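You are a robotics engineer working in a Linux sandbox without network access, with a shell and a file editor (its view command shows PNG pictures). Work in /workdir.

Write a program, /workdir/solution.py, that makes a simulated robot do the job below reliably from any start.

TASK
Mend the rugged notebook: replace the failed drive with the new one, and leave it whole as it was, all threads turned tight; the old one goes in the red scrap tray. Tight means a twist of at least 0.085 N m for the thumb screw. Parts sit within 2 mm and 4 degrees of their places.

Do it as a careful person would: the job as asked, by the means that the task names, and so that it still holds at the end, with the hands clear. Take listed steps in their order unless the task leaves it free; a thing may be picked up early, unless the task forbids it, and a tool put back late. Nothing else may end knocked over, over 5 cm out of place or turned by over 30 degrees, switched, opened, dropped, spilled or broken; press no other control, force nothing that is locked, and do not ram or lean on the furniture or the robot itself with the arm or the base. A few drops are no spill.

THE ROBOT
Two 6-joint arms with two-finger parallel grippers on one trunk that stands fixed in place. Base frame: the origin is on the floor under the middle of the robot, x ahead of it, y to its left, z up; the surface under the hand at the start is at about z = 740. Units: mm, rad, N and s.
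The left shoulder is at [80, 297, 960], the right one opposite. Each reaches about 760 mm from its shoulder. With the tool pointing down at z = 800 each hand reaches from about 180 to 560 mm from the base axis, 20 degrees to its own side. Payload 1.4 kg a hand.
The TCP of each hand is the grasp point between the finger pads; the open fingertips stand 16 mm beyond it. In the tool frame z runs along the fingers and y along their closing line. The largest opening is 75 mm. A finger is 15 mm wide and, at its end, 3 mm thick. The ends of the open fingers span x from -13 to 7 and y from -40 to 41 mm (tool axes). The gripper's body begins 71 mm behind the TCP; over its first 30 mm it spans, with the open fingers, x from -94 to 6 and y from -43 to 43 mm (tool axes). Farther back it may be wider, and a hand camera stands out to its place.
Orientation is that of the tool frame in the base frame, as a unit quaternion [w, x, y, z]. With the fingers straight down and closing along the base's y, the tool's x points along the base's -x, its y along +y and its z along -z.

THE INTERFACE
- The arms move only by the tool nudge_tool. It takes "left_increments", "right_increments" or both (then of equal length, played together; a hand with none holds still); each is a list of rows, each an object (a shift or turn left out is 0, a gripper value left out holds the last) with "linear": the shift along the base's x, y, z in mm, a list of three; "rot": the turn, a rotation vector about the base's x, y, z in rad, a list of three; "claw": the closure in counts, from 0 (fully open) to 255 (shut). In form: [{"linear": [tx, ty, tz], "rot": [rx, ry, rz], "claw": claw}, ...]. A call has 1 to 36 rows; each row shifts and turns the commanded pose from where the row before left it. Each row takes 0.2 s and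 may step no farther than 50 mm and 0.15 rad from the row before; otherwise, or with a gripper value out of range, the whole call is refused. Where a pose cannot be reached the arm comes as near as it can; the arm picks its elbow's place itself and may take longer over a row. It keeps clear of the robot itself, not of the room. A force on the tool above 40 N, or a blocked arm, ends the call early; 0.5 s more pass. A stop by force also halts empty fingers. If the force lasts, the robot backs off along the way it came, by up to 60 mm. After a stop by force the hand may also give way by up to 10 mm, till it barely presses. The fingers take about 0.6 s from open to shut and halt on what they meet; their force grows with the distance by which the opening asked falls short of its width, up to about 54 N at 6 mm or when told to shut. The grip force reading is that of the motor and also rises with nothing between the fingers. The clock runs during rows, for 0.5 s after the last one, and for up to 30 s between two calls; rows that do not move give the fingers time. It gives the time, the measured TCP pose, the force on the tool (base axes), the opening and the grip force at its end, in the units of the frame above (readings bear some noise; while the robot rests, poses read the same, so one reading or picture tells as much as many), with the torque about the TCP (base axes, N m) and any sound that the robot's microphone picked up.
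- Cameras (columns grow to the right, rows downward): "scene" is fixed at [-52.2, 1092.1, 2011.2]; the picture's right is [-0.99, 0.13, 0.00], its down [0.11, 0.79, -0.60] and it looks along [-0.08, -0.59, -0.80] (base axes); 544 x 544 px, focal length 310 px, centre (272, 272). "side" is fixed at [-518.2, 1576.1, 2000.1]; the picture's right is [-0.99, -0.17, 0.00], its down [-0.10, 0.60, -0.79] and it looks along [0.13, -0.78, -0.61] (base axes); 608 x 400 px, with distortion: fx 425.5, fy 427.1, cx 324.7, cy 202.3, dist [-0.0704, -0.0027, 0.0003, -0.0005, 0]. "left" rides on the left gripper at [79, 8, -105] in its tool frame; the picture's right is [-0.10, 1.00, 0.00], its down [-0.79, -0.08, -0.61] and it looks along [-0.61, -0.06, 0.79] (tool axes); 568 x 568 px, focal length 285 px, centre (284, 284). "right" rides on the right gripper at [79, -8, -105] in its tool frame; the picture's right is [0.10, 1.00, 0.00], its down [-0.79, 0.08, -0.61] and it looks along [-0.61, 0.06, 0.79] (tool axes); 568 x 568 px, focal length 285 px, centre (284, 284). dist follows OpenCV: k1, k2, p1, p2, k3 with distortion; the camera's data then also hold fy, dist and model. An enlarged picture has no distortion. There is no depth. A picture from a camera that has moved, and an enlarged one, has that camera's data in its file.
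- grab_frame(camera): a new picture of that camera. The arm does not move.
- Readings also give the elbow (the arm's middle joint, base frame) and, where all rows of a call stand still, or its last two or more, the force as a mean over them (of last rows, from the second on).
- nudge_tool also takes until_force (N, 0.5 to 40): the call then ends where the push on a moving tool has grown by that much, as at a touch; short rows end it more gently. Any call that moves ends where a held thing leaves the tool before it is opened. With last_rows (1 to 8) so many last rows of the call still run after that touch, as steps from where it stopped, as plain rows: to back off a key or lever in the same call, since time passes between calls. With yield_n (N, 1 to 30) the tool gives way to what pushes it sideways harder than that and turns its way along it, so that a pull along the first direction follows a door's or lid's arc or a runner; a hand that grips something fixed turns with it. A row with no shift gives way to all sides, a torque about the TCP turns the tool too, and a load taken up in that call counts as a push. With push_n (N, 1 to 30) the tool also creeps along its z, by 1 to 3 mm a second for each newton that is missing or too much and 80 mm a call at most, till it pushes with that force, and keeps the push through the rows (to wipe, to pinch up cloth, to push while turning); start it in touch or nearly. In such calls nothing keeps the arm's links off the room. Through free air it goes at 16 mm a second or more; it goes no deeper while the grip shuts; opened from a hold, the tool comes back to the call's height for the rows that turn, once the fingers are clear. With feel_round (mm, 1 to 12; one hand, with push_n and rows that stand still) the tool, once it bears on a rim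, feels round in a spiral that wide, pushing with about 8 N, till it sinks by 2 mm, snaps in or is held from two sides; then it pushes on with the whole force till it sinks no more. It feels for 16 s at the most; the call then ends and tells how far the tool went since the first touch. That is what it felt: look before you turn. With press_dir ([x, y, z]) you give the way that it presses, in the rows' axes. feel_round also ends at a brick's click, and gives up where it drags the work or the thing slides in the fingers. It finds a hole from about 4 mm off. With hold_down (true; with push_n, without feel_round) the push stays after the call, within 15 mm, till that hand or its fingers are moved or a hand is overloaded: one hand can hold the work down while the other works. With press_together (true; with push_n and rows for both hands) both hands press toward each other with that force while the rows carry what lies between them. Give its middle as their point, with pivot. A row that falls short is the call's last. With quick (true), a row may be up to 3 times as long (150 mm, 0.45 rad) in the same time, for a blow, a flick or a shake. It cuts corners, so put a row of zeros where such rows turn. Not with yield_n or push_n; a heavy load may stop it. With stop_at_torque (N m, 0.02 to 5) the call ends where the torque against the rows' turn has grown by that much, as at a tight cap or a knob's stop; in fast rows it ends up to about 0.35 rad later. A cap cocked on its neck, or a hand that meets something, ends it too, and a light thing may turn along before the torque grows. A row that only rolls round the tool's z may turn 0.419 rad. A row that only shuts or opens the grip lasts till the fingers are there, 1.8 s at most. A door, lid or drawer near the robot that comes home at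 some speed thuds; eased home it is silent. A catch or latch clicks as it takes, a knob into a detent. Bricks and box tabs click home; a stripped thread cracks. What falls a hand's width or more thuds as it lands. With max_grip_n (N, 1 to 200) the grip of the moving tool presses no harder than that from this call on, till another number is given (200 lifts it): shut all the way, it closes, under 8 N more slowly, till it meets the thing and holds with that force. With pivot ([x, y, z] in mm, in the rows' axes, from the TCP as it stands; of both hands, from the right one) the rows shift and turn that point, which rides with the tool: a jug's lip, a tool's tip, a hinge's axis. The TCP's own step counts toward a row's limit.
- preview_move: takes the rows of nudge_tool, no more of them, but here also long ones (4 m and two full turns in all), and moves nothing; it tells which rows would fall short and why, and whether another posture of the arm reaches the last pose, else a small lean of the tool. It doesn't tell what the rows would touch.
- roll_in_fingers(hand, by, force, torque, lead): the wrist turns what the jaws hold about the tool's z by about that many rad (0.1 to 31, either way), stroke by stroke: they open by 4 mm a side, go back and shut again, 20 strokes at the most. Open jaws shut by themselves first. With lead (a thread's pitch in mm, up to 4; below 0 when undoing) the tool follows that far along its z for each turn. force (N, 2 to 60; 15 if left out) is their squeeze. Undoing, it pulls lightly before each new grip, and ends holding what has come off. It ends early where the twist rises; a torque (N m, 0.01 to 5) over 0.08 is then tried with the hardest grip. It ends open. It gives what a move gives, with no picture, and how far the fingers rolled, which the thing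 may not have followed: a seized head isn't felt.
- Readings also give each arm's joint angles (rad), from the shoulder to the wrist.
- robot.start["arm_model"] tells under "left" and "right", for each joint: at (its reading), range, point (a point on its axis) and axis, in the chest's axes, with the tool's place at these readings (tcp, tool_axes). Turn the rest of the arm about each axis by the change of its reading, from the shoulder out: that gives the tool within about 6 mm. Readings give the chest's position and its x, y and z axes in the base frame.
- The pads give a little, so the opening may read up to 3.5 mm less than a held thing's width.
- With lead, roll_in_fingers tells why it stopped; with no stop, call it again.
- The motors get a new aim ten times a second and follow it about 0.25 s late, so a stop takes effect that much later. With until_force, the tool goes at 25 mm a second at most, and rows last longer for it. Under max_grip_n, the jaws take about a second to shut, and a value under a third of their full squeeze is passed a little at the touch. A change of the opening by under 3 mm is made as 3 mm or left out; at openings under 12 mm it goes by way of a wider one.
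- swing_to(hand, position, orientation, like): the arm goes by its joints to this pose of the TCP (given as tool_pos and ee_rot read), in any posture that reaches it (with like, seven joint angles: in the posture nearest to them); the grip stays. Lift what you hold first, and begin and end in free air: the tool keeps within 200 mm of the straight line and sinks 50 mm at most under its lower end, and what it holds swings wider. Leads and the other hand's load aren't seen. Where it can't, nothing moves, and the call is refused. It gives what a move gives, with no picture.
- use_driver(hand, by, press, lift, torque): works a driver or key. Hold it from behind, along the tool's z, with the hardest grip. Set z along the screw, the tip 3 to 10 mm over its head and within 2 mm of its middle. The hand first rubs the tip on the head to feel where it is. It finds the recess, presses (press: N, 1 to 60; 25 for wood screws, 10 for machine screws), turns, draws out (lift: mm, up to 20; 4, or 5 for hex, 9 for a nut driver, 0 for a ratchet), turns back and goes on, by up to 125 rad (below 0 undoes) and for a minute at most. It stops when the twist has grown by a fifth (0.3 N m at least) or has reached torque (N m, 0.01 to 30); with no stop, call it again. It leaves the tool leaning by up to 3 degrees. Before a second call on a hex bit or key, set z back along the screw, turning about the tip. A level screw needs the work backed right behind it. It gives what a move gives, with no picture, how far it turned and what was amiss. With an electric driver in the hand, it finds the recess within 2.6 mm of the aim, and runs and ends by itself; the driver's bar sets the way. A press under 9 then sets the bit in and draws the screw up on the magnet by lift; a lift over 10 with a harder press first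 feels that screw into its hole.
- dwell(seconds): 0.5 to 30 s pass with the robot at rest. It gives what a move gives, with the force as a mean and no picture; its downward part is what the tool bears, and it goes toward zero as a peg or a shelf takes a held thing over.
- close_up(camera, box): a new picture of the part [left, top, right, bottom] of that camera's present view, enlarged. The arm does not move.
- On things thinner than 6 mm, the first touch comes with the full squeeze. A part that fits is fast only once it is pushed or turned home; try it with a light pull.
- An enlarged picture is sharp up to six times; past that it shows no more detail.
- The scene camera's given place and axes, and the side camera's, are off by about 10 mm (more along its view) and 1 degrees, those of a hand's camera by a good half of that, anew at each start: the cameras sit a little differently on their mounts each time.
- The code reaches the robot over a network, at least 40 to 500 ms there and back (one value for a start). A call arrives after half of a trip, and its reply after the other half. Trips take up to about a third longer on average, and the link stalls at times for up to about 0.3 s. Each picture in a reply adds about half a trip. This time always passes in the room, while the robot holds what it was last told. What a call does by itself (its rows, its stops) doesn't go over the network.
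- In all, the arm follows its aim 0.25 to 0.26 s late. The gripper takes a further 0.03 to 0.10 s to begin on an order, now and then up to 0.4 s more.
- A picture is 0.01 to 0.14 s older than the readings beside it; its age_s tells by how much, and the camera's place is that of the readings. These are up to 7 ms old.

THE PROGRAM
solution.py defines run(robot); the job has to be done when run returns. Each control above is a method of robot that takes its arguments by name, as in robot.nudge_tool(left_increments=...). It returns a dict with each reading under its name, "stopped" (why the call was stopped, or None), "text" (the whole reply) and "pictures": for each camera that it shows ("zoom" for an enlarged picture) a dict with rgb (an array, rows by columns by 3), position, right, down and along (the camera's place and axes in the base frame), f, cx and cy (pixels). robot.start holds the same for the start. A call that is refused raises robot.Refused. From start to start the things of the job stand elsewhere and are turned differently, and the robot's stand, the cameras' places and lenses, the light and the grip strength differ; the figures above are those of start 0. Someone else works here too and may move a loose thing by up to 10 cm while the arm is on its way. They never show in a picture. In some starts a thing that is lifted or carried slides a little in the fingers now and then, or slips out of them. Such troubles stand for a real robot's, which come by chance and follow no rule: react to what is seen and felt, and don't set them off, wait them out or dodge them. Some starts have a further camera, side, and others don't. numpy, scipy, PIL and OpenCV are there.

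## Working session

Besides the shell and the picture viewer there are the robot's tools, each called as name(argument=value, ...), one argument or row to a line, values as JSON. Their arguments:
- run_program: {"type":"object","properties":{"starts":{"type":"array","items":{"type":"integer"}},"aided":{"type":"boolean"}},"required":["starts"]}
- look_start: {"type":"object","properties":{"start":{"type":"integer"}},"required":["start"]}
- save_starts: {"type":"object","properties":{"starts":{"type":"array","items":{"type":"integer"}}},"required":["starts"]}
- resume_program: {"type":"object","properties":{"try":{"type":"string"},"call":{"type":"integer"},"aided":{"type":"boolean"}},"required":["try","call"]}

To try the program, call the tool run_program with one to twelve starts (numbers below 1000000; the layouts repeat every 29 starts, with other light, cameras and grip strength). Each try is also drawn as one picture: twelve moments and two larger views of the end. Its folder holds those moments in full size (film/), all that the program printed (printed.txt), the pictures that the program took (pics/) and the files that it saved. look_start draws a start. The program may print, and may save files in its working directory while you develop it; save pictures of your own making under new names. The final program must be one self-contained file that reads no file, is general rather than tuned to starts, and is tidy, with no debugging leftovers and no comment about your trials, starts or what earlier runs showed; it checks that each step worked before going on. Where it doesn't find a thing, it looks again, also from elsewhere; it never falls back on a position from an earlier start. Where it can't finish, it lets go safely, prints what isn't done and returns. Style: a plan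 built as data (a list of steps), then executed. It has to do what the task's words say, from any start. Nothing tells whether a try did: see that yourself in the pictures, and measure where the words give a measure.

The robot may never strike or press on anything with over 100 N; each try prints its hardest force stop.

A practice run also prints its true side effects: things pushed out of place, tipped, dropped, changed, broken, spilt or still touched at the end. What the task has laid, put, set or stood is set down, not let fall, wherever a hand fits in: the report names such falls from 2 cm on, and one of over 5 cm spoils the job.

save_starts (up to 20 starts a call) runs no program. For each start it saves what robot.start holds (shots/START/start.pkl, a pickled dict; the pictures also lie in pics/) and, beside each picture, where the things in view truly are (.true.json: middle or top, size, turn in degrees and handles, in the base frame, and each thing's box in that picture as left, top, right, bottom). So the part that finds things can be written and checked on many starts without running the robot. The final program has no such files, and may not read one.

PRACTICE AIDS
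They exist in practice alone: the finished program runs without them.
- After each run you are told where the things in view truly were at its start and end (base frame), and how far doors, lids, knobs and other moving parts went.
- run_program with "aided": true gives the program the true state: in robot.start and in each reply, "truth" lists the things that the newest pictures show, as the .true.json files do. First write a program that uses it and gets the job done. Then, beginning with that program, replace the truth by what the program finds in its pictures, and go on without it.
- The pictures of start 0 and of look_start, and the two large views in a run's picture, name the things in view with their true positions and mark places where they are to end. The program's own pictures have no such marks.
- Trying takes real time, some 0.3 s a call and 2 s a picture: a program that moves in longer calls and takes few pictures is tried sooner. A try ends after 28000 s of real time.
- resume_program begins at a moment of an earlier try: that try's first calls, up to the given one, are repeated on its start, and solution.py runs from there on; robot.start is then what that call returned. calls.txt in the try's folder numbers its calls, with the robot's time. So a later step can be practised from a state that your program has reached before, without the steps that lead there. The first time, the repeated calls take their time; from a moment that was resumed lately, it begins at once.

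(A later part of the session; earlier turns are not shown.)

```bash
cd /workdir && wc -l src/*.py && cat src/head.py src/geom.py src/hand.py
```

```text
   56 src/geom.py
  266 src/hand.py
   13 src/head.py
  564 src/job.py
   97 src/model.py
  233 src/vision.py
  276 src/world.py
 1505 total
import re
from functools import cached_property
from itertools import product, takewhile
from typing import NamedTuple

import cv2
import numpy as np
from numpy.linalg import inv, norm
from scipy import fft
from scipy.linalg import block_diag
from scipy.ndimage import map_coordinates
from scipy.optimize import least_squares
from scipy.spatial.transform import Rotation
# ---------------------------------------------------------------- poses (4 x 4 matrices; mm and rad)

def pose(position=(0, 0, 0), turn=(0, 0, 0)):
    T = np.eye(4)
    T[:3, :3] = cv2.Rodrigues(np.array(turn, float))[0]
    T[:3, 3] = position
    return T


def placed(x, y, z, yaw=0.0):
    return pose((x, y, z), (0, 0, yaw))


def yaw_of(T):
    return np.arctan2(T[1, 0] - T[0, 1], T[0, 0] + T[1, 1])


def apply(T, points):
    return np.asarray(points, float) @ T[:3, :3].T + T[:3, 3]


def gap(A, B):
    """The shift and the turn, in the base's axes, that lead from pose B to pose A."""
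    return np.r_[A[:3, 3] - B[:3, 3], Rotation.from_matrix(A[:3, :3] @ B[:3, :3].T).as_rotvec()]


def moved(T, step):
    """Pose T shifted, and turned about its own origin, in the base's axes."""
    step = np.r_[step, np.zeros(6 - len(step))]
    return pose(T[:3, 3] + step[:3], step[3:]) @ pose(-T[:3, 3]) @ T


def raised(T, height):
    return moved(T, (0, 0, height))


def stepped(T, step):
    """Pose T shifted and turned in its own axes."""
    return T @ pose(step[:3], step[3:])


def pointing(position, yaw, tilt):
    """A tool pose: fingers down, then tilted about their closing line away from the camera, then turned by yaw."""
    return placed(*position, yaw) @ pose(turn=(0, np.pi - tilt, 0))


def eased(count):
    """Shares of a way, one for each row, that begin and end gently."""
    t = np.arange(1, count + 1) / count
    return t * t * (3 - 2 * t)


def carried(T):
    """The step, in its own axes, of a frame that rides at pose T on another, for each step of that other."""
    back = T[:3, :3].T
    return np.block([[back, -back @ np.cross(np.eye(3), T[:3, 3])], [0 * back, back]])
# ---------------------------------------------------------------- an arm with soft joints, and where its tool truly is

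JOINTS = [0, 1, 3, 4, 5, 6]
STIFFNESS = np.array([80e3, 80e3, 80e3, 10e3, 10e3, 10e3])      # N mm a rad
FRICTION = np.array([5.5, 13, 11, 7, 5, 7]) * 1e-3              # rad by which a joint trails its aim
TREMOR = np.repeat([0.7, 0.0025], 3)                            # by how much the tool lands elsewhere each time
BACKLASH = np.array([2.9, 0.4, 0.4, 0.4, 1.0, 1.0]) * 1e-3      # rad by which a link trails its motor
COARSE = np.array([True, True, True, False, False, False])      # joints that can't make fine steps
# The error of the readings: of each joint, of the tool's mount, and a field that varies smoothly with the posture.
WAVES = np.random.default_rng(1).normal(size=(16, 6)) / [1.5, 0.5, 0.6, 1, 2, 3]
ERROR_SPREAD = np.r_[np.full(6, 0.02), 3, 3, 3, 0.03, 0.03, 0.05, 5, 5, 5, 0.03, 0.03, 0.02, np.tile(np.repeat([0.75, 0.0018], 3), 32)]
ERROR_DRIFT = np.r_[0.0015, np.full(5, 0.0005), np.repeat([0.25, 0.0012], 3), np.zeros(len(ERROR_SPREAD) - 12)]
OPEN = 75.0
TRUNK = 186.0, 862.0        # the hand has to stay so far ahead, or else so high, to be clear of the robot's body
HULL = np.array([*product((6, -94), (43, -43), (-71, -101)), *product((66, 92), (20, -20), (-92, -118))])
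FINGERS = np.array([(x, y, z) for x, z in ((6, 0), (-55, -35)) for y in (48, -48)])


class Trouble(Exception):
    """A step can't be done."""


def require(fact, complaint):
    if not fact:
        raise Trouble(complaint)


class Hand:
    """One arm. Its poses are the true ones, which an error model, fed by the pictures, gets from the readings."""

    def __init__(self, robot, name):
        start, model = robot.start, robot.start["arm_model"][name]
        chest = np.array(start["chest position"])
        self.robot, self.name, self.side = robot, name, 1 if name == "left" else -1
        self.zero, self.limits = np.array(model["at"])[JOINTS], np.array(model["range"])[JOINTS]
        self.limits = np.clip(self.limits + [0.03, -0.03], [[-9], [-9], [0.48], [-9], [-9], [-9]], 9)
        self.points, axes = np.array(model["point"])[JOINTS] + chest, np.array(model["axis"])[JOINTS]
        self.axes = axes / norm(axes, axis=1, keepdims=True)
        self.home = pose(model["tcp"] + chest, Rotation.from_matrix(np.array(model["tool_axes"]).T).as_rotvec())
        self.error, self.wander = 0 * ERROR_SPREAD, ERROR_SPREAD ** 2
        self.friction, self.weight = FRICTION, 0.0
        self.lag_doubt = np.diag(np.r_[8 * TREMOR, 0.3 * FRICTION, 0] ** 2)     # of the aim, the friction and the weight
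        self.play, self.other, self.heard = np.zeros(6), None, ""
        self.motors = np.array(start[name + "_joint angles"])[JOINTS]
        self.read(start)
        self.aim = self.read_pose
        self.mount = inv(self.read_pose) @ camera_pose(start["pictures"][name])

    # -- kinematics

    def nominal(self, q):
        """The tool's pose at these joint angles by the arm's model, and how it changes with them."""
        T, axes, points = np.eye(4), np.empty((6, 3)), np.empty((6, 3))
        for k, angle in enumerate(q - self.zero):
            axes[k], points[k] = T[:3, :3] @ self.axes[k], apply(T, self.points[k])
            joint = pose(turn=self.axes[k] * angle)
            joint[:3, 3] = self.points[k] - joint[:3, :3] @ self.points[k]
            T = T @ joint
        T = T @ self.home
        return T, np.r_[np.cross(axes, T[:3, 3] - points).T, axes.T]

    def true(self, q):
        T, J = self.nominal(q + self.error[:6])
        return stepped(moved(T, waves(q) @ self.error[12:].reshape(-1, 6)), self.error[6:12]), J

    @property
    def links(self):
        return self.motors + self.play

    @property
    def pose(self):
        return self.true(self.links)[0]

    def bearing(self, T):
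        return np.arctan2(*(T[1::-1, 3] - self.points[0, 1::-1]))

    def solve(self, T, q=None):
        """The joint angles that come nearest to pose T, and by how much (mm) they miss it."""
        if q is None:
            bearing = self.bearing(T)
            roll = (np.arctan2(-T[0, 1], T[1, 1]) - bearing + np.pi) % (2 * np.pi) - np.pi
            q = np.array([-bearing, 0.6, 1.5, 0.6, np.pi / 2, roll])
        weights = np.array([1, 1, 1, 200, 200, 200])
        for _ in range(40):
            now, J = self.true(q)
            miss, J = gap(T, now) * weights, J * weights[:, None]
            free = np.ones(6, bool)
            for _ in range(2):
                step = np.linalg.solve((J * free).T @ (J * free) + 25 * np.eye(6), (J * free).T @ miss)
                free &= np.clip(q + step, *self.limits.T) != q
            before, q = q, np.clip(q + step * min(1, 0.3 / (np.abs(step).max() + 1e-12)), *self.limits.T)
            if np.abs(q - before).max() < 3e-5:
                break
        return q, norm(miss)

    def sway(self):
        """How the tool's pose, in its own axes, follows the error."""
        T, J = self.true(self.links)
        back = np.kron(np.eye(2), T[:3, :3].T)
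        return np.hstack([back @ J, np.eye(6), np.kron(waves(self.links), back)])

    # -- moving

    def read(self, reply):
        w, x, y, z = reply[self.name + "_ee_rot"]
        self.read_pose = pose(reply[self.name + "_tool_pos"], Rotation.from_quat([x, y, z, w]).as_rotvec())
        q = np.array(reply[self.name + "_joint angles"])[JOINTS]
        T, J = self.nominal(q)
        q = q + J[:3].T @ np.linalg.solve(J[:3] @ J[:3].T + 1e4 * np.eye(3), gap(self.read_pose, T)[:3])
        travel = q - self.motors
        self.motors, self.play = q, np.clip(self.play - travel, -BACKLASH, BACKLASH)
        self.wander = self.wander + ERROR_DRIFT ** 2 * min(0.05 + 2 * np.abs(travel).max(), 1)
        spread = FRICTION ** 2 * min(np.abs(travel[:3]).max(), 1)
        drift = np.diag((0.3 + 0.5 * np.abs(travel).max()) * TREMOR) ** 2 + 0.03 * J * spread @ J.T
        self.lag_doubt[:12, :12] += block_diag(drift, np.diag(0.005 * spread))
        self.opening = reply[self.name + "_opening"]
        self.force = np.array(reply.get(self.name + "_mean force", reply[self.name + "_contact_force"]))
        self.torque = np.array(reply[self.name + "_torque"])

    def drive(self, path, pushes=None, opening=None, still=0, **options):
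        """Sets the jaws, then plays joint angles, one set a row, led by what friction and the downward pushes take."""
        rows, aims, way, last, turned = [], [self.aim], np.zeros(6), self.links, self.links
        if opening is not None:
            rows, aims = [{"claw": int(np.clip(255 * (1 - opening / OPEN), 0, 255))}] * 2, aims * 3
        for k, q in enumerate(path):
            moving = np.abs(q - last) > 1e-3
            turned = np.where(moving & (way * (q - last) < 0), last, turned)
            way, last = np.where(moving, np.sign(q - last), way), np.where(moving, q, last)
            motors = q + np.where(way, way * BACKLASH, -self.play)
            push = np.broadcast_to(0 if pushes is None else pushes, len(path))[k] - self.weight
            lead = way * self.friction - push * self.nominal(q)[1][2] / STIFFNESS
            step = gap(self.nominal(motors + lead)[0], aims[-1])
            count = int(max(norm(step[:3]) / 48, norm(step[3:]) / 0.145) / (3 if options.get("quick") else 1)) + 1
            rows += [{"linear": list(step[:3] / count), "rot": list(step[3:] / count)}] * count
            aims += [moved(aims[-1], step * (n + 1) / count) for n in range(count)]
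        rows += [{"linear": [0, 0, 0]}] * still
        aims += aims[-1:] * still
        for first in range(0, len(rows), 36):
            reply = self.robot.nudge_tool(**{self.name + "_increments": rows[first:first + 36]}, **options)
            self.read(reply)
            self.aim, self.heard = aims[first:first + 37][-1], self.heard + reply.get("heard", "")
            short = [float(mm) for mm in re.findall(r"short by ([\d.]+\d) mm", reply["text"])]
            if short:
                self.lag_doubt[:6, :6] += np.diag(10 * TREMOR) ** 2
            if reply["stopped"] or max(short, default=0) > 4:
                for hand in (self, self.other):
                    hand.read(reply)
                    hand.aim = hand.read_pose
                    hand.lag_doubt[:6, :6] += np.diag(10 * TREMOR) ** 2
                raise Trouble(reply["stopped"] or f"the {self.name} hand has fallen short")
        self.play = np.clip(turned - self.motors, -BACKLASH, BACKLASH)
        if pushes is None and way.any():
            self.adapt(motors - self.motors, way)

    def adapt(self, shortfall, way):
        """Learns from a move through free air where the arm's aim is, and how friction and weight make it trail that."""
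        J, moving = self.nominal(self.motors)[1], way != 0
        slopes, shortfall = np.c_[-inv(J), np.diag(way), J[2] / STIFFNESS][moving], shortfall[moving]
        spread = slopes @ self.lag_doubt @ slopes.T + slopes[:, :6] * TREMOR ** 2 @ slopes[:, :6].T
        spread += np.diag(0.15 * FRICTION[moving]) ** 2
        SHORT.append((Spy.n, self.name, shortfall @ inv(spread) @ shortfall, way, J[:, moving] @ shortfall, self.friction, self.weight))
        if shortfall @ inv(spread) @ shortfall > 80:
            note("blocked", shortfall * 1e3)
            self.lag_doubt[:6, :6] += np.diag(8 * TREMOR) ** 2
            return
        gain = self.lag_doubt @ slopes.T @ inv(spread)
        step, self.lag_doubt = gain @ shortfall, self.lag_doubt - gain @ spread @ gain.T
        self.aim, self.weight = moved(self.aim, step[:6]), self.weight + step[12]
        self.friction = np.clip(self.friction + step[6:12], 0.5 * FRICTION, 2 * FRICTION)

    def track(self, poses):
        path = [self.links]
        for T in poses:
            path.append(self.solve(T, path[-1])[0])
        return path[1:]

    def line(self, T, speed, start=None):
        """Joint angles along the straight way to pose T, at about this speed (mm a second)."""
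        start = self.pose if start is None else start
        step = gap(T, start)
        count = int(np.ceil(max(norm(step[:3]), 250 * norm(step[3:])) / (0.2 * speed))) + 1
        return self.track(moved(start, step * share) for share in eased(count))

    def travel(self, *poses, speed=120, opening=None):
        """Goes through free air from pose to pose: straight with the TCP, and turning the way that the wrist can."""
        path = [self.links]
        for T in poses:
            begin, (end, miss) = path[-1], self.solve(T)
            require(miss < 8, f"the {self.name} hand doesn't reach that far")
            start, goal = self.true(begin)[0][:3, 3], T[:3, 3]
            for share in eased(int(max(norm(goal - start), 200 * np.abs(end - begin).max()) / (0.2 * speed)) + 3):
                q = begin + share * (end - begin)
                between = self.true(q)[0]
                between[:3, 3] = start + share * (goal - start)
                q = self.solve(between, q)[0]
                path.append(self.solve(moved(between, [max(self.intrusion(q), 0)]), q)[0])
        self.drive(path[1:], opening=opening, still=2)

    def settle(self, T, within=0.7, span=30.0, point=(0, 0, 0), way=(0, 0, 1), tries=8):
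        """Corrects in free air till a point of the tool, and a level thing of this span round it, are in line with pose T."""
        weights = block_diag(np.eye(3) - 0.75 * np.outer(way, way) / np.dot(way, way), 0.15 * span + 10, 0.15 * span + 10, span)
        for attempt in range(tries + 1):
            now, J = self.true(self.links)
            miss = weights @ gap(T @ pose(point), now @ pose(point))
            if norm(miss) < within or attempt == tries:
                return norm(miss)
            J[:3] += np.cross(J[3:].T, now[:3, :3] @ point).T
            J = weights @ J
            step = np.linalg.solve(J.T @ J + np.diag(np.where(COARSE, 1e9, 400)), J.T @ miss)
            if norm(miss - J @ step) > 0.7 * within:
                step = np.linalg.solve(J.T @ J + 400 * np.eye(6), J.T @ miss)
            self.drive([self.links + step], still=2)

    def arrive(self, T, within):
        """Makes up for it where the last move has ended short of pose T."""
        for _ in range(2):
            if norm(gap(T, self.pose)[:3]) > within:
                note("   short", gap(self.pose, T)[:3], self.force)
                self.drive(self.line(T, 40), still=2)

    def sweep(self, point):
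        """How a point of the tool moves for each rad of the shoulder."""
        T, J = self.true(self.links)
        return J[:3, 1] + np.cross(J[3:, 1], T[:3, :3] @ point)

    def dip(self, depth, point):
        """Lowers a point of the tool by the shoulder alone, so that the other joints add no error to its course."""
        turn = -depth / self.sweep(point)[2] * np.eye(6)[1]
        self.drive([self.links + share * turn for share in eased(4)], 0, still=2)

    def press(self, T, force, speed=20, opening=None, start=0):
        """Goes straight to pose T, where it is to meet something, and bears down on that: from one force to another."""
        path = self.line(T, speed, max(self.pose, raised(T, 2), key=lambda begin: begin[2, 3]))
        forces = np.linspace(start, force, int(abs(force - start) / 3) + 2)[1:]
        self.drive(path + path[-1:] * len(forces), [start] * len(path) + list(forces), opening, still=2)

    def expect_load(self, doubt):
        """Forgets the weight that the hand has borne, and allows for one of about so many N."""
        self.weight, self.lag_doubt = 0.0, block_diag(self.lag_doubt[:12, :12], doubt ** 2)

    def jaws(self, opening, grip=200):
        """Sets the jaws; eases off first, or their jolt would let the arm slip on."""
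        self.drive([self.links], 0)
        self.drive([], opening=opening, still=1, max_grip_n=grip)

    def intrusion(self, q):
        """By how many mm the hand, at these joint angles, is too near to the robot's body."""
        x, _, z = apply(self.nominal(q)[0], np.r_[HULL, FINGERS]).T
        return (TRUNK[0] - x - np.clip(4 * (z - TRUNK[1]), 0, 45)).max()

    def reaches(self, T, above=0):
        """Whether pose T, and nearly so much above it, is in reach with some to spare and clear of the trunk."""
        q, miss = self.solve(T)
        if miss > 0.3 or q[2] < 0.58 or self.intrusion(q) > 0:
            return False
        q, miss = self.solve(raised(T, above), q)
        return miss < 4.5 and self.intrusion(q) <= 0


def waves(q):
    return np.r_[1, np.cos(WAVES @ q), np.sin(WAVES @ q)]


def camera_pose(picture):
    axes = np.array([picture["right"], picture["down"], picture["along"]]).T
    return pose(picture["position"], Rotation.from_matrix(axes).as_rotvec())
```

```bash
cd /workdir && cat src/job.py
```

```text
# ---------------------------------------------------------------- the skills

QUARTER = np.pi / 2
PITCH, THREAD = 0.7, 5.0        # of a thumb screw: mm a turn, and how far it runs in at most
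LOOSE, HEAD = 4.2, 12.8         # how high it stands when it is free, and its width in the jaws
LIGHT, FIRM = 22, 200           # squeezes, N
TIGHT = 0.085 + 0.07            # N m: the twist that is asked for, and the wrist's friction
SWIVELS = (0, 0.3, -0.3, 0.6, -0.6)
DRIVE_GRIPS = (0, 0, 10.8), [(-QUARTER, 5.2), (QUARTER, 5.2), (0, 22), (np.pi, 22)]
GRIPS = {   # the spot that the fingertips reach down to; for each way of taking the thing, the hand's yaw and the width
    "battery": ((0, 0, 19.8), [(-QUARTER, 51.6), (QUARTER, 51.6)]),
    "cover": ((0, 0, 4.8), [(-QUARTER, 11.6), (QUARTER, 11.6), (0, 63.2), (np.pi, 63.2)]),
    "caddy": ((0, -39.4, 13.2), [(0, 5), (np.pi, 5)]),
    "old drive": DRIVE_GRIPS, "new drive": DRIVE_GRIPS,
    **dict.fromkeys(HOLES, ((0, 0, 1), [(yaw, HEAD) for yaw in SWIVELS]))}
UPRIGHT, STEEP = (0.25, 0.35, 0.45, 0.0), (0.55, 0.65, 0.72, 0.8, 0.87)      # tilts of the hand
ENTRY = {   # how far over its seat a part first meets it, and how far over it the part may rest till it is pressed home
    "battery": (18.5, 8), "cover": (5.5, 2.5), "caddy": (10, 2.5), "new drive": (6.5, 3)}
SINK = {"block": 8, "notebook": 3.8}    # how far a loose screw sinks into a hole
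FEELERS = ((0, 0), (0, 0), (1.2, 0), (-1.2, 0), (0, 1), (0, -1), (2.4, 0), (-2.4, 0))     # ahead of the hand, and aside
CLIPPED = ("battery", "old drive", "new drive")
RIM = (-52, -131, 46)       # where the other hand holds the notebook down
LEFT_AREA, RIGHT_AREA = (-60, 200), (-140, -220)    # beside the notebook: where parts wait, where they change hands
SAFE = BENCH + 75
ATTEMPTS = 5


class Unseen(Trouble):
    """A picture doesn't show a thing where it should be."""

    def __init__(self, part, hand):
        super().__init__(f"I don't see the {part.name} where it should be")
        self.part, self.hand = part, hand


def pinching(spot, yaw, tilt):
    """The tool pose whose fingertips reach down to a spot and close on what stands on it."""
    T = pointing((0, 0, 0), yaw, tilt)
    T[:3, 3] = np.array(spot) - [*apply(T, (0.5, 0, 12.5))[:2], apply(T, [(6, 0, 16), (-6, 0, 16)])[:, 2].min()]
    return T


class Job(World):

    # -- getting about

    def fly(self, hand, T, opening=None):
        """Goes to pose T over everything that stands on the bench."""
        part = self.held(hand)
        low = apply(part.at, part.corners) if part else np.array([(0, 0, 20)])
        ends = [raised(end, max(SAFE - apply(end, low)[:, 2].min(), 0)) for end in (hand.pose, T)]
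        stops = [stop for stop, before in zip([*ends, T], [hand.pose, *ends]) if norm(gap(stop, before) * [1, 1, 1, 99, 99, 99]) > 2]
        hand.travel(*stops, speed=110 if part else 170, opening=opening)

    def retire(self, hand):
        """Takes a hand out of the other's way."""
        T = pointing((310, 420 * hand.side, 980), 0, 0.2)
        if norm(gap(T, hand.pose)[:3]) > 30:
            self.fly(hand, T)

    def hover(self, hand, place, height=240, yaw=0.0, tilt=0.05):
        """Brings a hand high over a place on the bench, or as near to that as it can, leaning toward the place."""
        T = pointing((max(place[0] - 30, 260), place[1], BENCH + height), yaw, tilt)
        bearing = hand.bearing(T)
        nearer = [placed(*place[:2], BENCH, bearing) @ pointing((-30 - 300 * lean, 0, height), 0, lean) for lean in (0.2, 0.35, 0.5, 0.7)]
        self.retire(hand.other)
        self.fly(hand, next(filter(hand.reaches, [T, *nearer]), nearer[-1]))

    def see(self, hand, *needed):
        for part in self.look(hand, *needed):
            raise Unseen(part, hand)

    def align(self, hand, part, aim, within, **where):
        """Looks and corrects in turn till the tool is at the pose that aim() gives."""
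        for _ in range(4):
            before = aim()
            self.see(hand, part)
            was = hand.links
            miss = hand.settle(aim(), within, **where)
            note("  align", miss, gap(aim(), hand.pose) * DEG)
            if np.abs(hand.links - was).max() < 0.01 and norm(gap(aim(), before)[:3]) < 1:
                return

    # -- finding

    def calibrate(self, hand):
        """Finds how the camera truly sits on the gripper, from the fingertips before the wall."""
        for height, tilt in ((1080, 1.15), (1120, 1.25), (1150, 1.05)):
            hand.travel(pointing((380, 300 * hand.side, height), 0, tilt), speed=200)
            rays, tips = [], []
            for opening in (25, OPEN):
                hand.drive([], opening=opening, still=3)
                view = View(self.robot.close_up(camera=hand.name, box=[150, 130, 430, 410])["pictures"]["zoom"])
                rays += [view.rays(pixel)[:2] for pixel in fingertips(view)]
                tips += [(6, side * (hand.opening / 2 + 1.57), 15.5) for side in (-1, 1)]

            def misses(step):
                at = apply(inv(moved(hand.mount, step)), tips)
                return np.r_[1400 * (at[:, :2] / at[:, 2:] - rays).ravel(), step[:3] / 6, step[3:] / 0.01]

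            fit = least_squares(misses, np.zeros(6)) if len(rays) == len(tips) else None
            note("calibrate", fit and fit.cost, fit and fit.x * DEG)
            if fit and fit.cost < 20:
                hand.mount = moved(hand.mount, fit.x)
                return
        raise Trouble(f"I don't see the {hand.name} fingertips")

    def find(self, part, hand, place, within=300, levels=(BENCH,), poses=()):
        """Looks for a thing round a place, from one side after the other."""
        for offset in ((0, 0), (70, 0), (0, 110), (0, -110), (-70, 0), (120, 100), (120, -100)):
            self.hover(hand, np.add(place[:2], offset))
            if self.spot(part, hand, place, within, levels, poses):
                return
        raise Trouble(f"I don't find the {part.name}")

    def survey(self):
        for hand in self.hands:
            self.calibrate(hand)
        self.notebook.at = pose()
        for name in SEATS.keys() - {"new drive"}:
            self.seat(self.parts[name], Site(self.notebook, SEATS[name]))
        self.find(self.notebook, self.left, (410, 190))
        for hand, place, *how in ((self.left, (20, 0, 0), 160, 0, 0.2), (self.left, (30, 20, 0), 120, -QUARTER, 0.25),
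                                  (self.right, (-70, -130, 0), 190, 0.7, 0.3), (self.right, (-10, -120, 0), 110, 0.7, 0.7)):
            self.hover(hand, apply(self.notebook.at, place), *how)
            self.see(hand, self.notebook)

    def sites(self, hand, area, part, yaws):
        """Free places on the bench for a thing, the nearest to an area first."""
        middle, bare, found = apply(self.notebook.at, (*area, 0)), 0, {}
        for ahead, aside in ((0, 160), (110, 110), (0, 50)):
            self.hover(hand, middle + (ahead, aside * hand.side, 0))
            points, seen = self.bare(hand, self.view(hand))
            bare = bare | seen
        if part.base is self.bench:
            bare[part.covers(points, 10)] = 1
        for yaw in yaws:
            outline = apply(placed(0, 0, 0, yaw), part.corners + 10 * np.sign(part.corners))[:, :2] / CELL + 40
            free = cv2.erode(bare, cv2.fillConvexPoly(np.zeros((81, 81), np.uint8), cv2.convexHull(np.int32(outline.round())), 1))
            for at in points[free > 0][np.argsort(cv2.distanceTransform(free, cv2.DIST_L2, 3)[free > 0])]:
                found[yaw, at[0] // 20, at[1] // 20] = placed(*at[:2], 0, yaw + yaw_of(self.notebook.at))
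        note("sites", len(found))
        return [Site(self.bench, T) for T in sorted(found.values(), key=lambda T: norm(T[:2, 3] - middle[:2]))[:200]]

    # -- taking

    def grips(self, part, hand):
        """The ways (the tool's pose on it, the width) to hold a thing. Pulling and pressing take an upright hand."""
        spot, ways = GRIPS[part.name]
        groups = (UPRIGHT,) if hand is self.left and part.name in CLIPPED else (UPRIGHT, STEEP)
        return [(pinching(spot, yaw, tilt), width) for tilts in groups for (yaw, width), tilt in product(ways, tilts)]

    def reaches(self, hand, T):
        """Whether a hand can come down to pose T, clear of the things round it."""
        things = (part for part in self.parts.values() if part.base or part is self.bench)
        return not any(part.nears(apply(T, HULL)) for part in things) and hand.reaches(T, 65)

    def route(self, part, hands, sites):
        """The hand, the grip, its width and the first of these sites to which it can take a thing; None if there is none."""
        for hand in hands:
            grips = [(grip, width) for grip, width in self.grips(part, hand) if self.reaches(hand, part.at @ grip)]
            for site in sites if grips else ():
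                for grip, width in grips:
                    if self.reaches(hand, site.pose @ grip):
                        return hand, grip, width, site
        return None

    def sockets(self, base, T):
        """The sites for a screw at pose T on a thing: turned so that it faces the left arm, or more and more aside."""
        facing = self.left.bearing(base.at @ T) - yaw_of(base.at @ T)
        return [Site(base, T @ placed(0, 0, 0, facing + yaw)) for yaw in SWIVELS]

    def grasp(self, part, hand, grip, width):
        self.retire(hand.other)
        self.fly(hand, raised(part.at @ grip, 60), OPEN)
        self.see(hand, part)
        hand.travel(raised(part.at @ grip, 20), speed=70)
        self.align(hand, part, lambda: raised(part.at @ grip, 18), 1.0)
        hand.press(part.at @ grip, 0 if part.name in HOLES else 1, 25, width + 12)
        hand.arrive(part.at @ grip, 2.5)
        note("  at grip", gap(hand.pose, part.at @ grip) * DEG, hand.force)
        if part.name in HOLES:
            self.look(hand, part.base)
        hand.jaws(0, LIGHT if part.name in HOLES else FIRM)
        note("  shut", hand.opening, gap(hand.pose, part.at @ grip) * DEG)
        require(-3.5 < hand.opening - width < 1.5, f"the fingers have missed the {part.name}")
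        self.attach(part, hand)
        hand.heard = ""
        if part.hidden:
            self.define(part, pose(gap(part.at, inv(grip))[:3] * [1, 0, 1]) @ inv(grip), 0, np.zeros(6), hand)
            note("  in hand", gap(part.at, inv(grip))[:3])
        else:
            self.look(hand)

    def lift(self, part):
        """Lifts a thing that should be free; one that is still held isn't forced."""
        hand, start = part.hand, part.hand.pose
        if part.origin.base is self.notebook:
            hand.drive(hand.line(raised(start, 16), 20), 0, still=2)
            note("  lifted", gap(hand.pose, start) * DEG, hand.force)
            if hand.pose[2, 3] < start[2, 3] + 4:
                hand.press(start, 0)
                self.release(part, part.origin)
                if part.name in HOLES:
                    self.undo(part.name)
                raise Trouble(f"the {part.name} doesn't come up")
        hand.drive(hand.line(raised(start, 35), 30), 0, still=1)
        hand.expect_load(2)

    def pull(self, part):
        """Pulls a clipped part straight up, while the other hand holds the notebook down."""
        hand, other = part.hand, part.hand.other
        hold = pinching(RIM, other.bearing(self.notebook.at @ pose(RIM)) - yaw_of(self.notebook.at) - 0.1, 0.85)
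        other.jaws(0)
        self.fly(other, self.notebook.at @ moved(hold, (-30, -35, 40)))
        self.look(other, self.notebook)
        other.travel(raised(self.notebook.at @ hold, 12), raised(self.notebook.at @ hold, 7), speed=60)
        other.settle(raised(self.notebook.at @ hold, 5), 2.5)
        other.press(self.notebook.at @ hold, 20)
        note("  holding", gap(other.pose, self.notebook.at @ hold) * DEG, other.force)
        start = hand.pose
        try:
            hand.drive(hand.line(raised(start, 65), 25), 0, still=2)
            note("  pulled", gap(hand.pose, start) * DEG, hand.force)
            if hand.pose[2, 3] < start[2, 3] + 40:
                hand.press(start, 0)
                raise Trouble(f"the {part.name} doesn't come out")
        finally:
            other.press(self.notebook.at @ hold, 0, start=20)
            other.travel(raised(self.notebook.at @ hold, 12), self.notebook.at @ moved(hold, (-30, -35, 40)), speed=80)
            self.retire(other)
            self.loosen(self.notebook, 1)
        hand.expect_load(2)

    # -- putting

    def holding(self, part, site, height=0):
        """The tool's pose with a held thing so high over a site."""
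        return raised(site.pose, height) @ inv(part.at)

    def release(self, part, site):
        hand = part.hand
        self.rest(part, site.base, apply(site.at, part.corners)[:, 2].min())
        self.withdraw(hand)

    def withdraw(self, hand):
        hand.jaws(hand.opening + 13)
        hand.expect_load(0)
        hand.drive(hand.line(raised(hand.pose, 25), 50), still=1)
        hand.travel(raised(hand.pose, 25), opening=OPEN)

    def put(self, part, site):
        """Sets a held thing down."""
        hand = part.hand
        self.fly(hand, self.holding(part, site, 45))
        self.see(hand, part, *({site.base} - {self.bench}))
        hand.travel(self.holding(part, site, 25), speed=50)
        self.look(hand)
        hand.settle(self.holding(part, site, 22), 2, point=part.at[:3, 3])
        hand.press(self.holding(part, site), 2, 25)
        note("  put", gap(hand.pose, self.holding(part, site)) * DEG, hand.force)
        require(gap(hand.pose, self.holding(part, site))[2] < 6, f"the {part.name} doesn't come down to its place")
        self.release(part, site)
        self.see(hand, part)

    def offset(self, part, seat):
        """How far a part lies beside a seat, and how high over it its highest corner is."""
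        T = inv(seat.pose) @ part.pose
        note("  offset", gap(T, pose()) * DEG, apply(T, part.corners)[:, 2].max())
        return norm(T[:2, 3]), apply(T, part.corners)[:, 2].max()

    def depth(self, part, seat):
        """How far a held part, which may have nudged what it goes into, has still to go down."""
        self.loosen(seat.base, 1 if part.name in HOLES else 0.2)
        self.look(part.hand)
        return self.offset(part, seat)[1]

    def around(self, part, seat, height):
        """The sites, so high over a seat, at which a held part is tried one after the other."""
        aside = (seat.at @ inv(part.at))[:3, 1] * [1, 1, 0]
        return [Site(seat.base, moved(seat.at, a * np.cross(aside, (0, 0, 1)) + b * aside + (0, 0, height))) for a, b in FEELERS]

    def lower(self, part, seat):
        """Lowers a held part into its seat."""
        hand, (entry, proud) = part.hand, ENTRY[part.name]
        self.fly(hand, self.holding(part, seat, entry + 25))
        self.see(hand, seat.base, part)
        for site in self.around(part, seat, 0):
            hand.travel(self.holding(part, site, entry + 4), speed=40)
            self.align(hand, part, lambda: self.holding(part, site, entry + 3), 0.7,
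                       span=np.abs(part.corners).max(), point=part.at[:3, 3])
            hand.press(self.holding(part, site, entry - 4), 1, 15)
            if self.depth(part, seat) < entry - 1.5:
                hand.press(self.holding(part, site), 3, 15)
                if self.depth(part, seat) < proud:
                    return
        raise Trouble(f"the {part.name} doesn't go into its seat")

    def probe(self, screw, site, depth):
        """Lets a held screw down onto a site, and so much deeper if it can; tells how far it still had to go."""
        hand, point, end = screw.hand, screw.at[:3, 3], Site(site.base, raised(site.at, -depth))
        way = hand.sweep(point) / hand.sweep(point)[2]
        hand.travel(moved(self.holding(screw, site), 6 * way), speed=40)
        self.align(hand, site.base, lambda: moved(self.holding(screw, site), 5 * way), 0.5, span=7, point=point, way=way)
        hand.dip(gap(screw.pose, site.pose)[2] + 2, point)
        hand.press(self.holding(screw, end), 3, 15)
        return self.depth(screw, end)

    def plant(self, screw, seat):
        """Sticks a held screw into a hole. A touch beside that first tells how far it stands out of the fingers."""
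        hand, entry = screw.hand, SINK[seat.base.name]
        self.fly(hand, self.holding(screw, seat, entry + 25))
        self.see(hand, seat.base)
        height = self.probe(screw, Site(seat.base, moved(seat.at, (0, -7, entry))), 0)
        require(abs(height) < 6, f"the {screw.name} doesn't stand upright in the fingers")
        screw.at = inv(hand.pose) @ raised(screw.pose, -height)
        for site in self.around(screw, seat, entry):
            if self.probe(screw, site, entry) < entry / 2:
                return
        raise Trouble(f"the {screw.name} doesn't go into its hole")

    def click(self, part, seat):
        """Presses a clip-in part till it is heard to snap home, or else withstands a light pull."""
        hand = part.hand
        for force in (16, 24, 31):
            hand.press(self.holding(part, seat), force)
            note("  pressed", force, gap(hand.pose, self.holding(part, seat)) * DEG, hand.force, hand.heard)
            hand.press(self.holding(part, seat), 0, start=force)
            if "snap" in hand.heard:
                return
        start = hand.pose
        hand.drive(hand.line(raised(start, 8), 20), 0, still=2)
        note("  tried", gap(hand.pose, start) * DEG, hand.force)
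        require(hand.pose[2, 3] < start[2, 3] + 3, f"the {part.name} doesn't snap home")
        hand.press(start, 0)

    def insert(self, part, seat):
        hand = part.hand
        if "snap" not in hand.heard:
            (self.plant if part.name in HOLES else self.lower)(part, seat)
            if part.name in CLIPPED:
                self.click(part, seat)
        self.release(part, seat)
        self.loosen(seat.base, 0.5)
        self.see(hand, part)
        beside, over = self.offset(part, seat)
        require(beside < (2 if seat.base is self.notebook else 3.5) and over < 2, f"the {part.name} doesn't sit in its place")

    def carry(self, part, hands, sites):
        """Takes a thing to the first of these sites that suits; goes on with one that is on its way already."""
        if part.hand is None:
            route = self.route(part, hands, sites)
            require(route, f"I find no way for the {part.name}")
            hand, grip, width, part.goal = route
            note("route", part.name, hand.name, width, np.arccos(-grip[2, 2]), part.goal.base.name, part.goal.at[:3, 3], yaw_of(part.goal.at))
            clipped = part.name in CLIPPED and self.seated(part, 10)
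            self.grasp(part, hand, grip, width)
            (self.pull if clipped else self.lift)(part)
        (self.insert if part.goal.base.name in SINK else self.put)(part, part.goal)

    def seated(self, part, within):
        """Whether a part lies this near to its seat in the notebook."""
        return part.base is self.notebook and norm(gap(part.at, self.notebook.at @ SEATS[part.name])[:3]) < within

    def deliver(self, part, sites, last):
        """Takes a thing to one of these sites; where no hand can do that alone, the last hand takes over on the bench."""
        hands = [self.left] if part.base is self.notebook or last is self.left else self.hands
        if part.goal.base is self.bench if part.hand else not self.route(part, hands, sites):
            stops = [] if part.hand else self.sites(self.right, RIGHT_AREA, part, np.arange(-1.5, 1.6, 0.5))
            grips = (grip for grip, _ in self.grips(part, last) if any(self.reaches(last, site.pose @ grip) for site in sites))
            self.carry(part, [last.other], (stop for grip in grips for stop in stops if self.reaches(last, stop.pose @ grip)))
            hands = [last]
        self.carry(part, hands, sites)

    # -- screws

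    def stroke(self, hand, seat):
        """The tilt, and the yaws from and to, with which the hand turns a screw farthest in one stroke."""
        bearing, best = hand.bearing(seat) - yaw_of(seat), (0,)
        for tilt in (0.25, 0.35, 0.45, 0.55, 0.65, 0.72):
            ends = []
            for way in SIDES:
                yaws = bearing + way * np.arange(0, 1.55, 0.1)
                ends += list(takewhile(lambda yaw: hand.reaches(seat @ pinching((0, 0, 20), yaw, tilt)), yaws))[-1:]
            if ends:
                best = max(best, (ends[0] - ends[1] - 1.5 * tilt, tilt, ends[1], ends[0]))
        require(best[0] > 0, "a screw is out of reach")
        return best[1:]

    def work(self, screw, way):
        """Turns a thumb screw, stroke by stroke: out till it is free (way 1), or in till it is tight (way -1)."""
        hand = self.left
        self.retire(self.right)
        tilt, *ends = self.stroke(hand, self.notebook.at @ SEATS[screw.name])
        begin, end = ends[::way]
        note("stroke", tilt, begin, end)

        def grip(yaw, height):
            return self.notebook.at @ SEATS[screw.name] @ pinching((0, 0, 1 + height), yaw, tilt)

        def arc(first, last, height, pace, hop=0):
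            shares = np.linspace(0, 1, int(abs(last - first) / pace) + 2)[1:]
            return hand.track(grip(first + (last - first) * s, height + hop * abs(np.sin(np.pi * s)) ** 0.5) for s in shares)

        def inspect(first, *others):
            halfway = self.sockets(self.notebook, raised(SEATS[screw.name], THREAD / 2))[0]
            self.seat(screw, halfway, (0.7, 0.7, 3, 0.05, 0.05, 0.01))
            hand.travel(grip(first, 24), opening=50)
            for last, yaw in zip((first, *others), others):
                self.see(hand, self.notebook)
                hand.drive(arc(last, yaw, 24, 0.28), still=3, quick=True)
            self.see(hand, screw)
            note("  screw", gap(screw.at, self.notebook.at @ SEATS[screw.name]) * DEG, truths())
            return (inv(self.notebook.at @ SEATS[screw.name]) @ screw.at)[2, 3]

        def turn(height, squeeze, share=1.0):
            quick, last = bool(0.3 < height < THREAD - 1.2), begin + share * (end - begin)
            hand.arrive(grip(begin, height), 2.8)
            hand.drive(arc(begin, last, height, 0.28 if quick else 0.14), 2.5, 0, still=1, max_grip_n=squeeze, quick=quick)
            width, twist = hand.opening, hand.torque[2]
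            note("  turn" if way > 0 else "  screwed", height, squeeze, width, twist, gap(hand.pose, grip(last, height))[:3])
            require(abs(width - HEAD) < 2, f"the fingers have missed the {screw.name}")
            hand.drive(arc(last, begin, height, 0.28, 3), opening=26, still=1, quick=True)
            note("     back", gap(hand.pose, grip(begin, height))[:3])
            return twist

        self.fly(hand, grip(end, 24))
        height = np.clip(inspect(end, (begin + end) / 2, begin) * (1 if way > 0 else 1.4), 0, THREAD)
        strokes = int(((THREAD - height if way > 0 else height) / PITCH + 0.3) * 2 * np.pi / abs(end - begin)) + 1
        hand.settle(grip(begin, 20), 1.2)
        hand.drive(hand.line(grip(begin, height), 30), opening=26, still=1)
        if way > 0:
            turn(height, FIRM, 0.6)
        for _ in range(strokes):
            height = np.clip(height + (end - begin) / 2 / np.pi * PITCH, 0, THREAD)
            turn(height, LIGHT)
        if way < 0:
            hard = (share for share in (0.6, 0.7, 0.8) * 4 if turn(0, FIRM, share) > TIGHT)
            require(next(hard, None) and next(hard, None), f"the {screw.name} doesn't get tight")
        hand.drive(hand.line(grip(begin, 24), 50), still=1)
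        height = inspect(begin, end)
        require(height > THREAD / 2 if way > 0 else height < 1.5, f"the {screw.name} hasn't run its whole way")

    # -- the steps of the plan

    def undo(self, name):
        self.work(self.parts[name], 1)

    def tighten(self, name):
        screw = self.parts[name]
        if not self.seated(screw, THREAD + 3):
            self.deliver(screw, self.sockets(self.notebook, raised(SEATS[name], LOOSE)), self.left)
        self.work(screw, -1)

    def stow(self, name):
        self.carry(self.parts[name], [self.left], self.sockets(self.parts["block"], placed(0, HOLES[name], 16)))

    def remove(self, name):
        part = self.parts[name]
        self.carry(part, [self.left], [] if part.hand else self.sites(self.left, LEFT_AREA, part, (QUARTER, 0)))

    def stack(self, name, other):
        spots = [placed(0, y, 3.6, yaw) for yaw in (-QUARTER, 0, QUARTER, np.pi) for y in (75, -75)]
        self.carry(self.parts[name], [self.left], [Site(self.parts[other], T) for T in spots])

    def seek(self, name, place):
        self.find(self.parts[name], self.right, apply(self.notebook.at, (*place, 0)))

    def install(self, name):
        self.deliver(self.parts[name], [Site(self.notebook, SEATS[name])], self.left)

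    def scrap(self, name):
        """Lays a thing in the tray: flat in its middle or, for want of reach, toward a corner and on its near edge first."""
        part, tray = self.parts[name], self.parts["tray"]
        spots = [placed(0, 0, 4, side) @ pose((x - 34, y, 0), (0, -tip, 0)) @ placed(34, 0, 0, yaw)
                 for x, y, tip in ((0, 0, 0), *((7 * tip - 11, -15, tip) for tip in (0, 0.2, 0.4, 0.48, 0.56)))
                 for side, yaw in product((0, np.pi), repeat=2)]
        if part.base is not tray:
            self.deliver(part, [Site(tray, T) for T in spots], self.right)

    def finish(self):
        """Sets back what a hand still holds, and takes both hands clear."""
        for hand in sorted(self.hands, key=lambda hand: hand.pose[2, 3]):
            part = self.held(hand)
            if part:
                self.fly(hand, self.holding(part, part.origin, 25))
                hand.press(self.holding(part, part.origin), 2)
                self.release(part, part.origin)
            elif hand.pose[2, 3] < SAFE:
                self.withdraw(hand)
            self.retire(hand)

    # -- mishaps

    def recover(self, trouble):
        """Frees the hands, and looks for what has slipped out of them or isn't where it was."""
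        for hand in self.hands:
            hand.drive([], still=2)
            part = self.held(hand)
            if part and hand.opening < 2:
                self.drop(part)
            elif part and norm(gap(hand.pose, self.holding(part, part.origin))[:3]) < 6:
                self.release(part, part.origin)
            elif not part and hand.pose[2, 3] < SAFE:
                self.withdraw(hand)
        if isinstance(trouble, Unseen):
            part, hand = trouble.part, trouble.hand
            if part.hand:
                self.loosen(part, 6)
            elif part.base is not self.bench:
                self.find(part.base, hand, part.base.at[:3, 3], 150)
            if part.base is self.bench or part.base and part.name not in HOLES and self.look(hand, part):
                self.find(part, hand, part.at[:3, 3], 150, {BENCH, round(part.at[2, 3] / 3 - BENCH / 3) * 3 + BENCH})

    def drop(self, part):
        """Looks for a thing that has slipped out of the fingers, below where that happened."""
        hand, fell, origin = part.hand, part.pose, part.origin.pose
        if part.name in HOLES:
            self.seat(part, min(part.origin, part.goal, key=lambda site: norm(gap(site.pose, fell)[:3])))
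            return self.withdraw(hand)
        self.suppose(part, placed(*fell[:2, 3], BENCH, yaw_of(fell)), hand, True)
        self.withdraw(hand)
        middle = (fell[:3, 3] + origin[:3, 3]) / 2
        self.find(part, hand, middle, norm(fell[:3, 3] - middle) + 80, (BENCH + 10, BENCH + 38), [raised(origin, 3)])

    def attempt(self, action, *arguments):
        """Does a step of the plan, anew after each mishap; tells whether it is done."""
        trouble = None
        for _ in range(ATTEMPTS):
            try:
                if trouble:
                    self.recover(trouble)
                action(self, *arguments)
                return True
            except (Trouble, self.robot.Refused, np.linalg.LinAlgError) as mishap:
                print(mishap)
                mark(self, f"trouble{Spy.n}")
                trouble = mishap
        return False


PLAN = [
    ("find the notebook", Job.survey),
    ("find the screw block", Job.seek, "block", (-25, -265)),
    ("take out the battery", Job.remove, "battery"),
    ("undo the cover's left screw", Job.undo, "left screw"),
    ("put it in the block", Job.stow, "left screw"),
    ("undo the cover's right screw", Job.undo, "right screw"),
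    ("put it in the block", Job.stow, "right screw"),
    ("take off the cover", Job.remove, "cover"),
    ("undo the caddy's screw", Job.undo, "inner screw"),
    ("put it in the block", Job.stow, "inner screw"),
    ("take off the caddy and lay it on the cover", Job.stack, "caddy", "cover"),
    ("find the new drive", Job.seek, "new drive", (-140, -280)),
    ("find the scrap tray", Job.seek, "tray", (60, -300)),
    ("put the failed drive in the tray", Job.scrap, "old drive"),
    ("fit the new drive", Job.install, "new drive"),
    ("fit the caddy", Job.install, "caddy"),
    ("fit the caddy's screw and tighten it", Job.tighten, "inner screw"),
    ("fit the cover", Job.install, "cover"),
    ("fit the cover's left screw and tighten it", Job.tighten, "left screw"),
    ("fit the cover's right screw and tighten it", Job.tighten, "right screw"),
    ("fit the battery", Job.install, "battery"),
]
```

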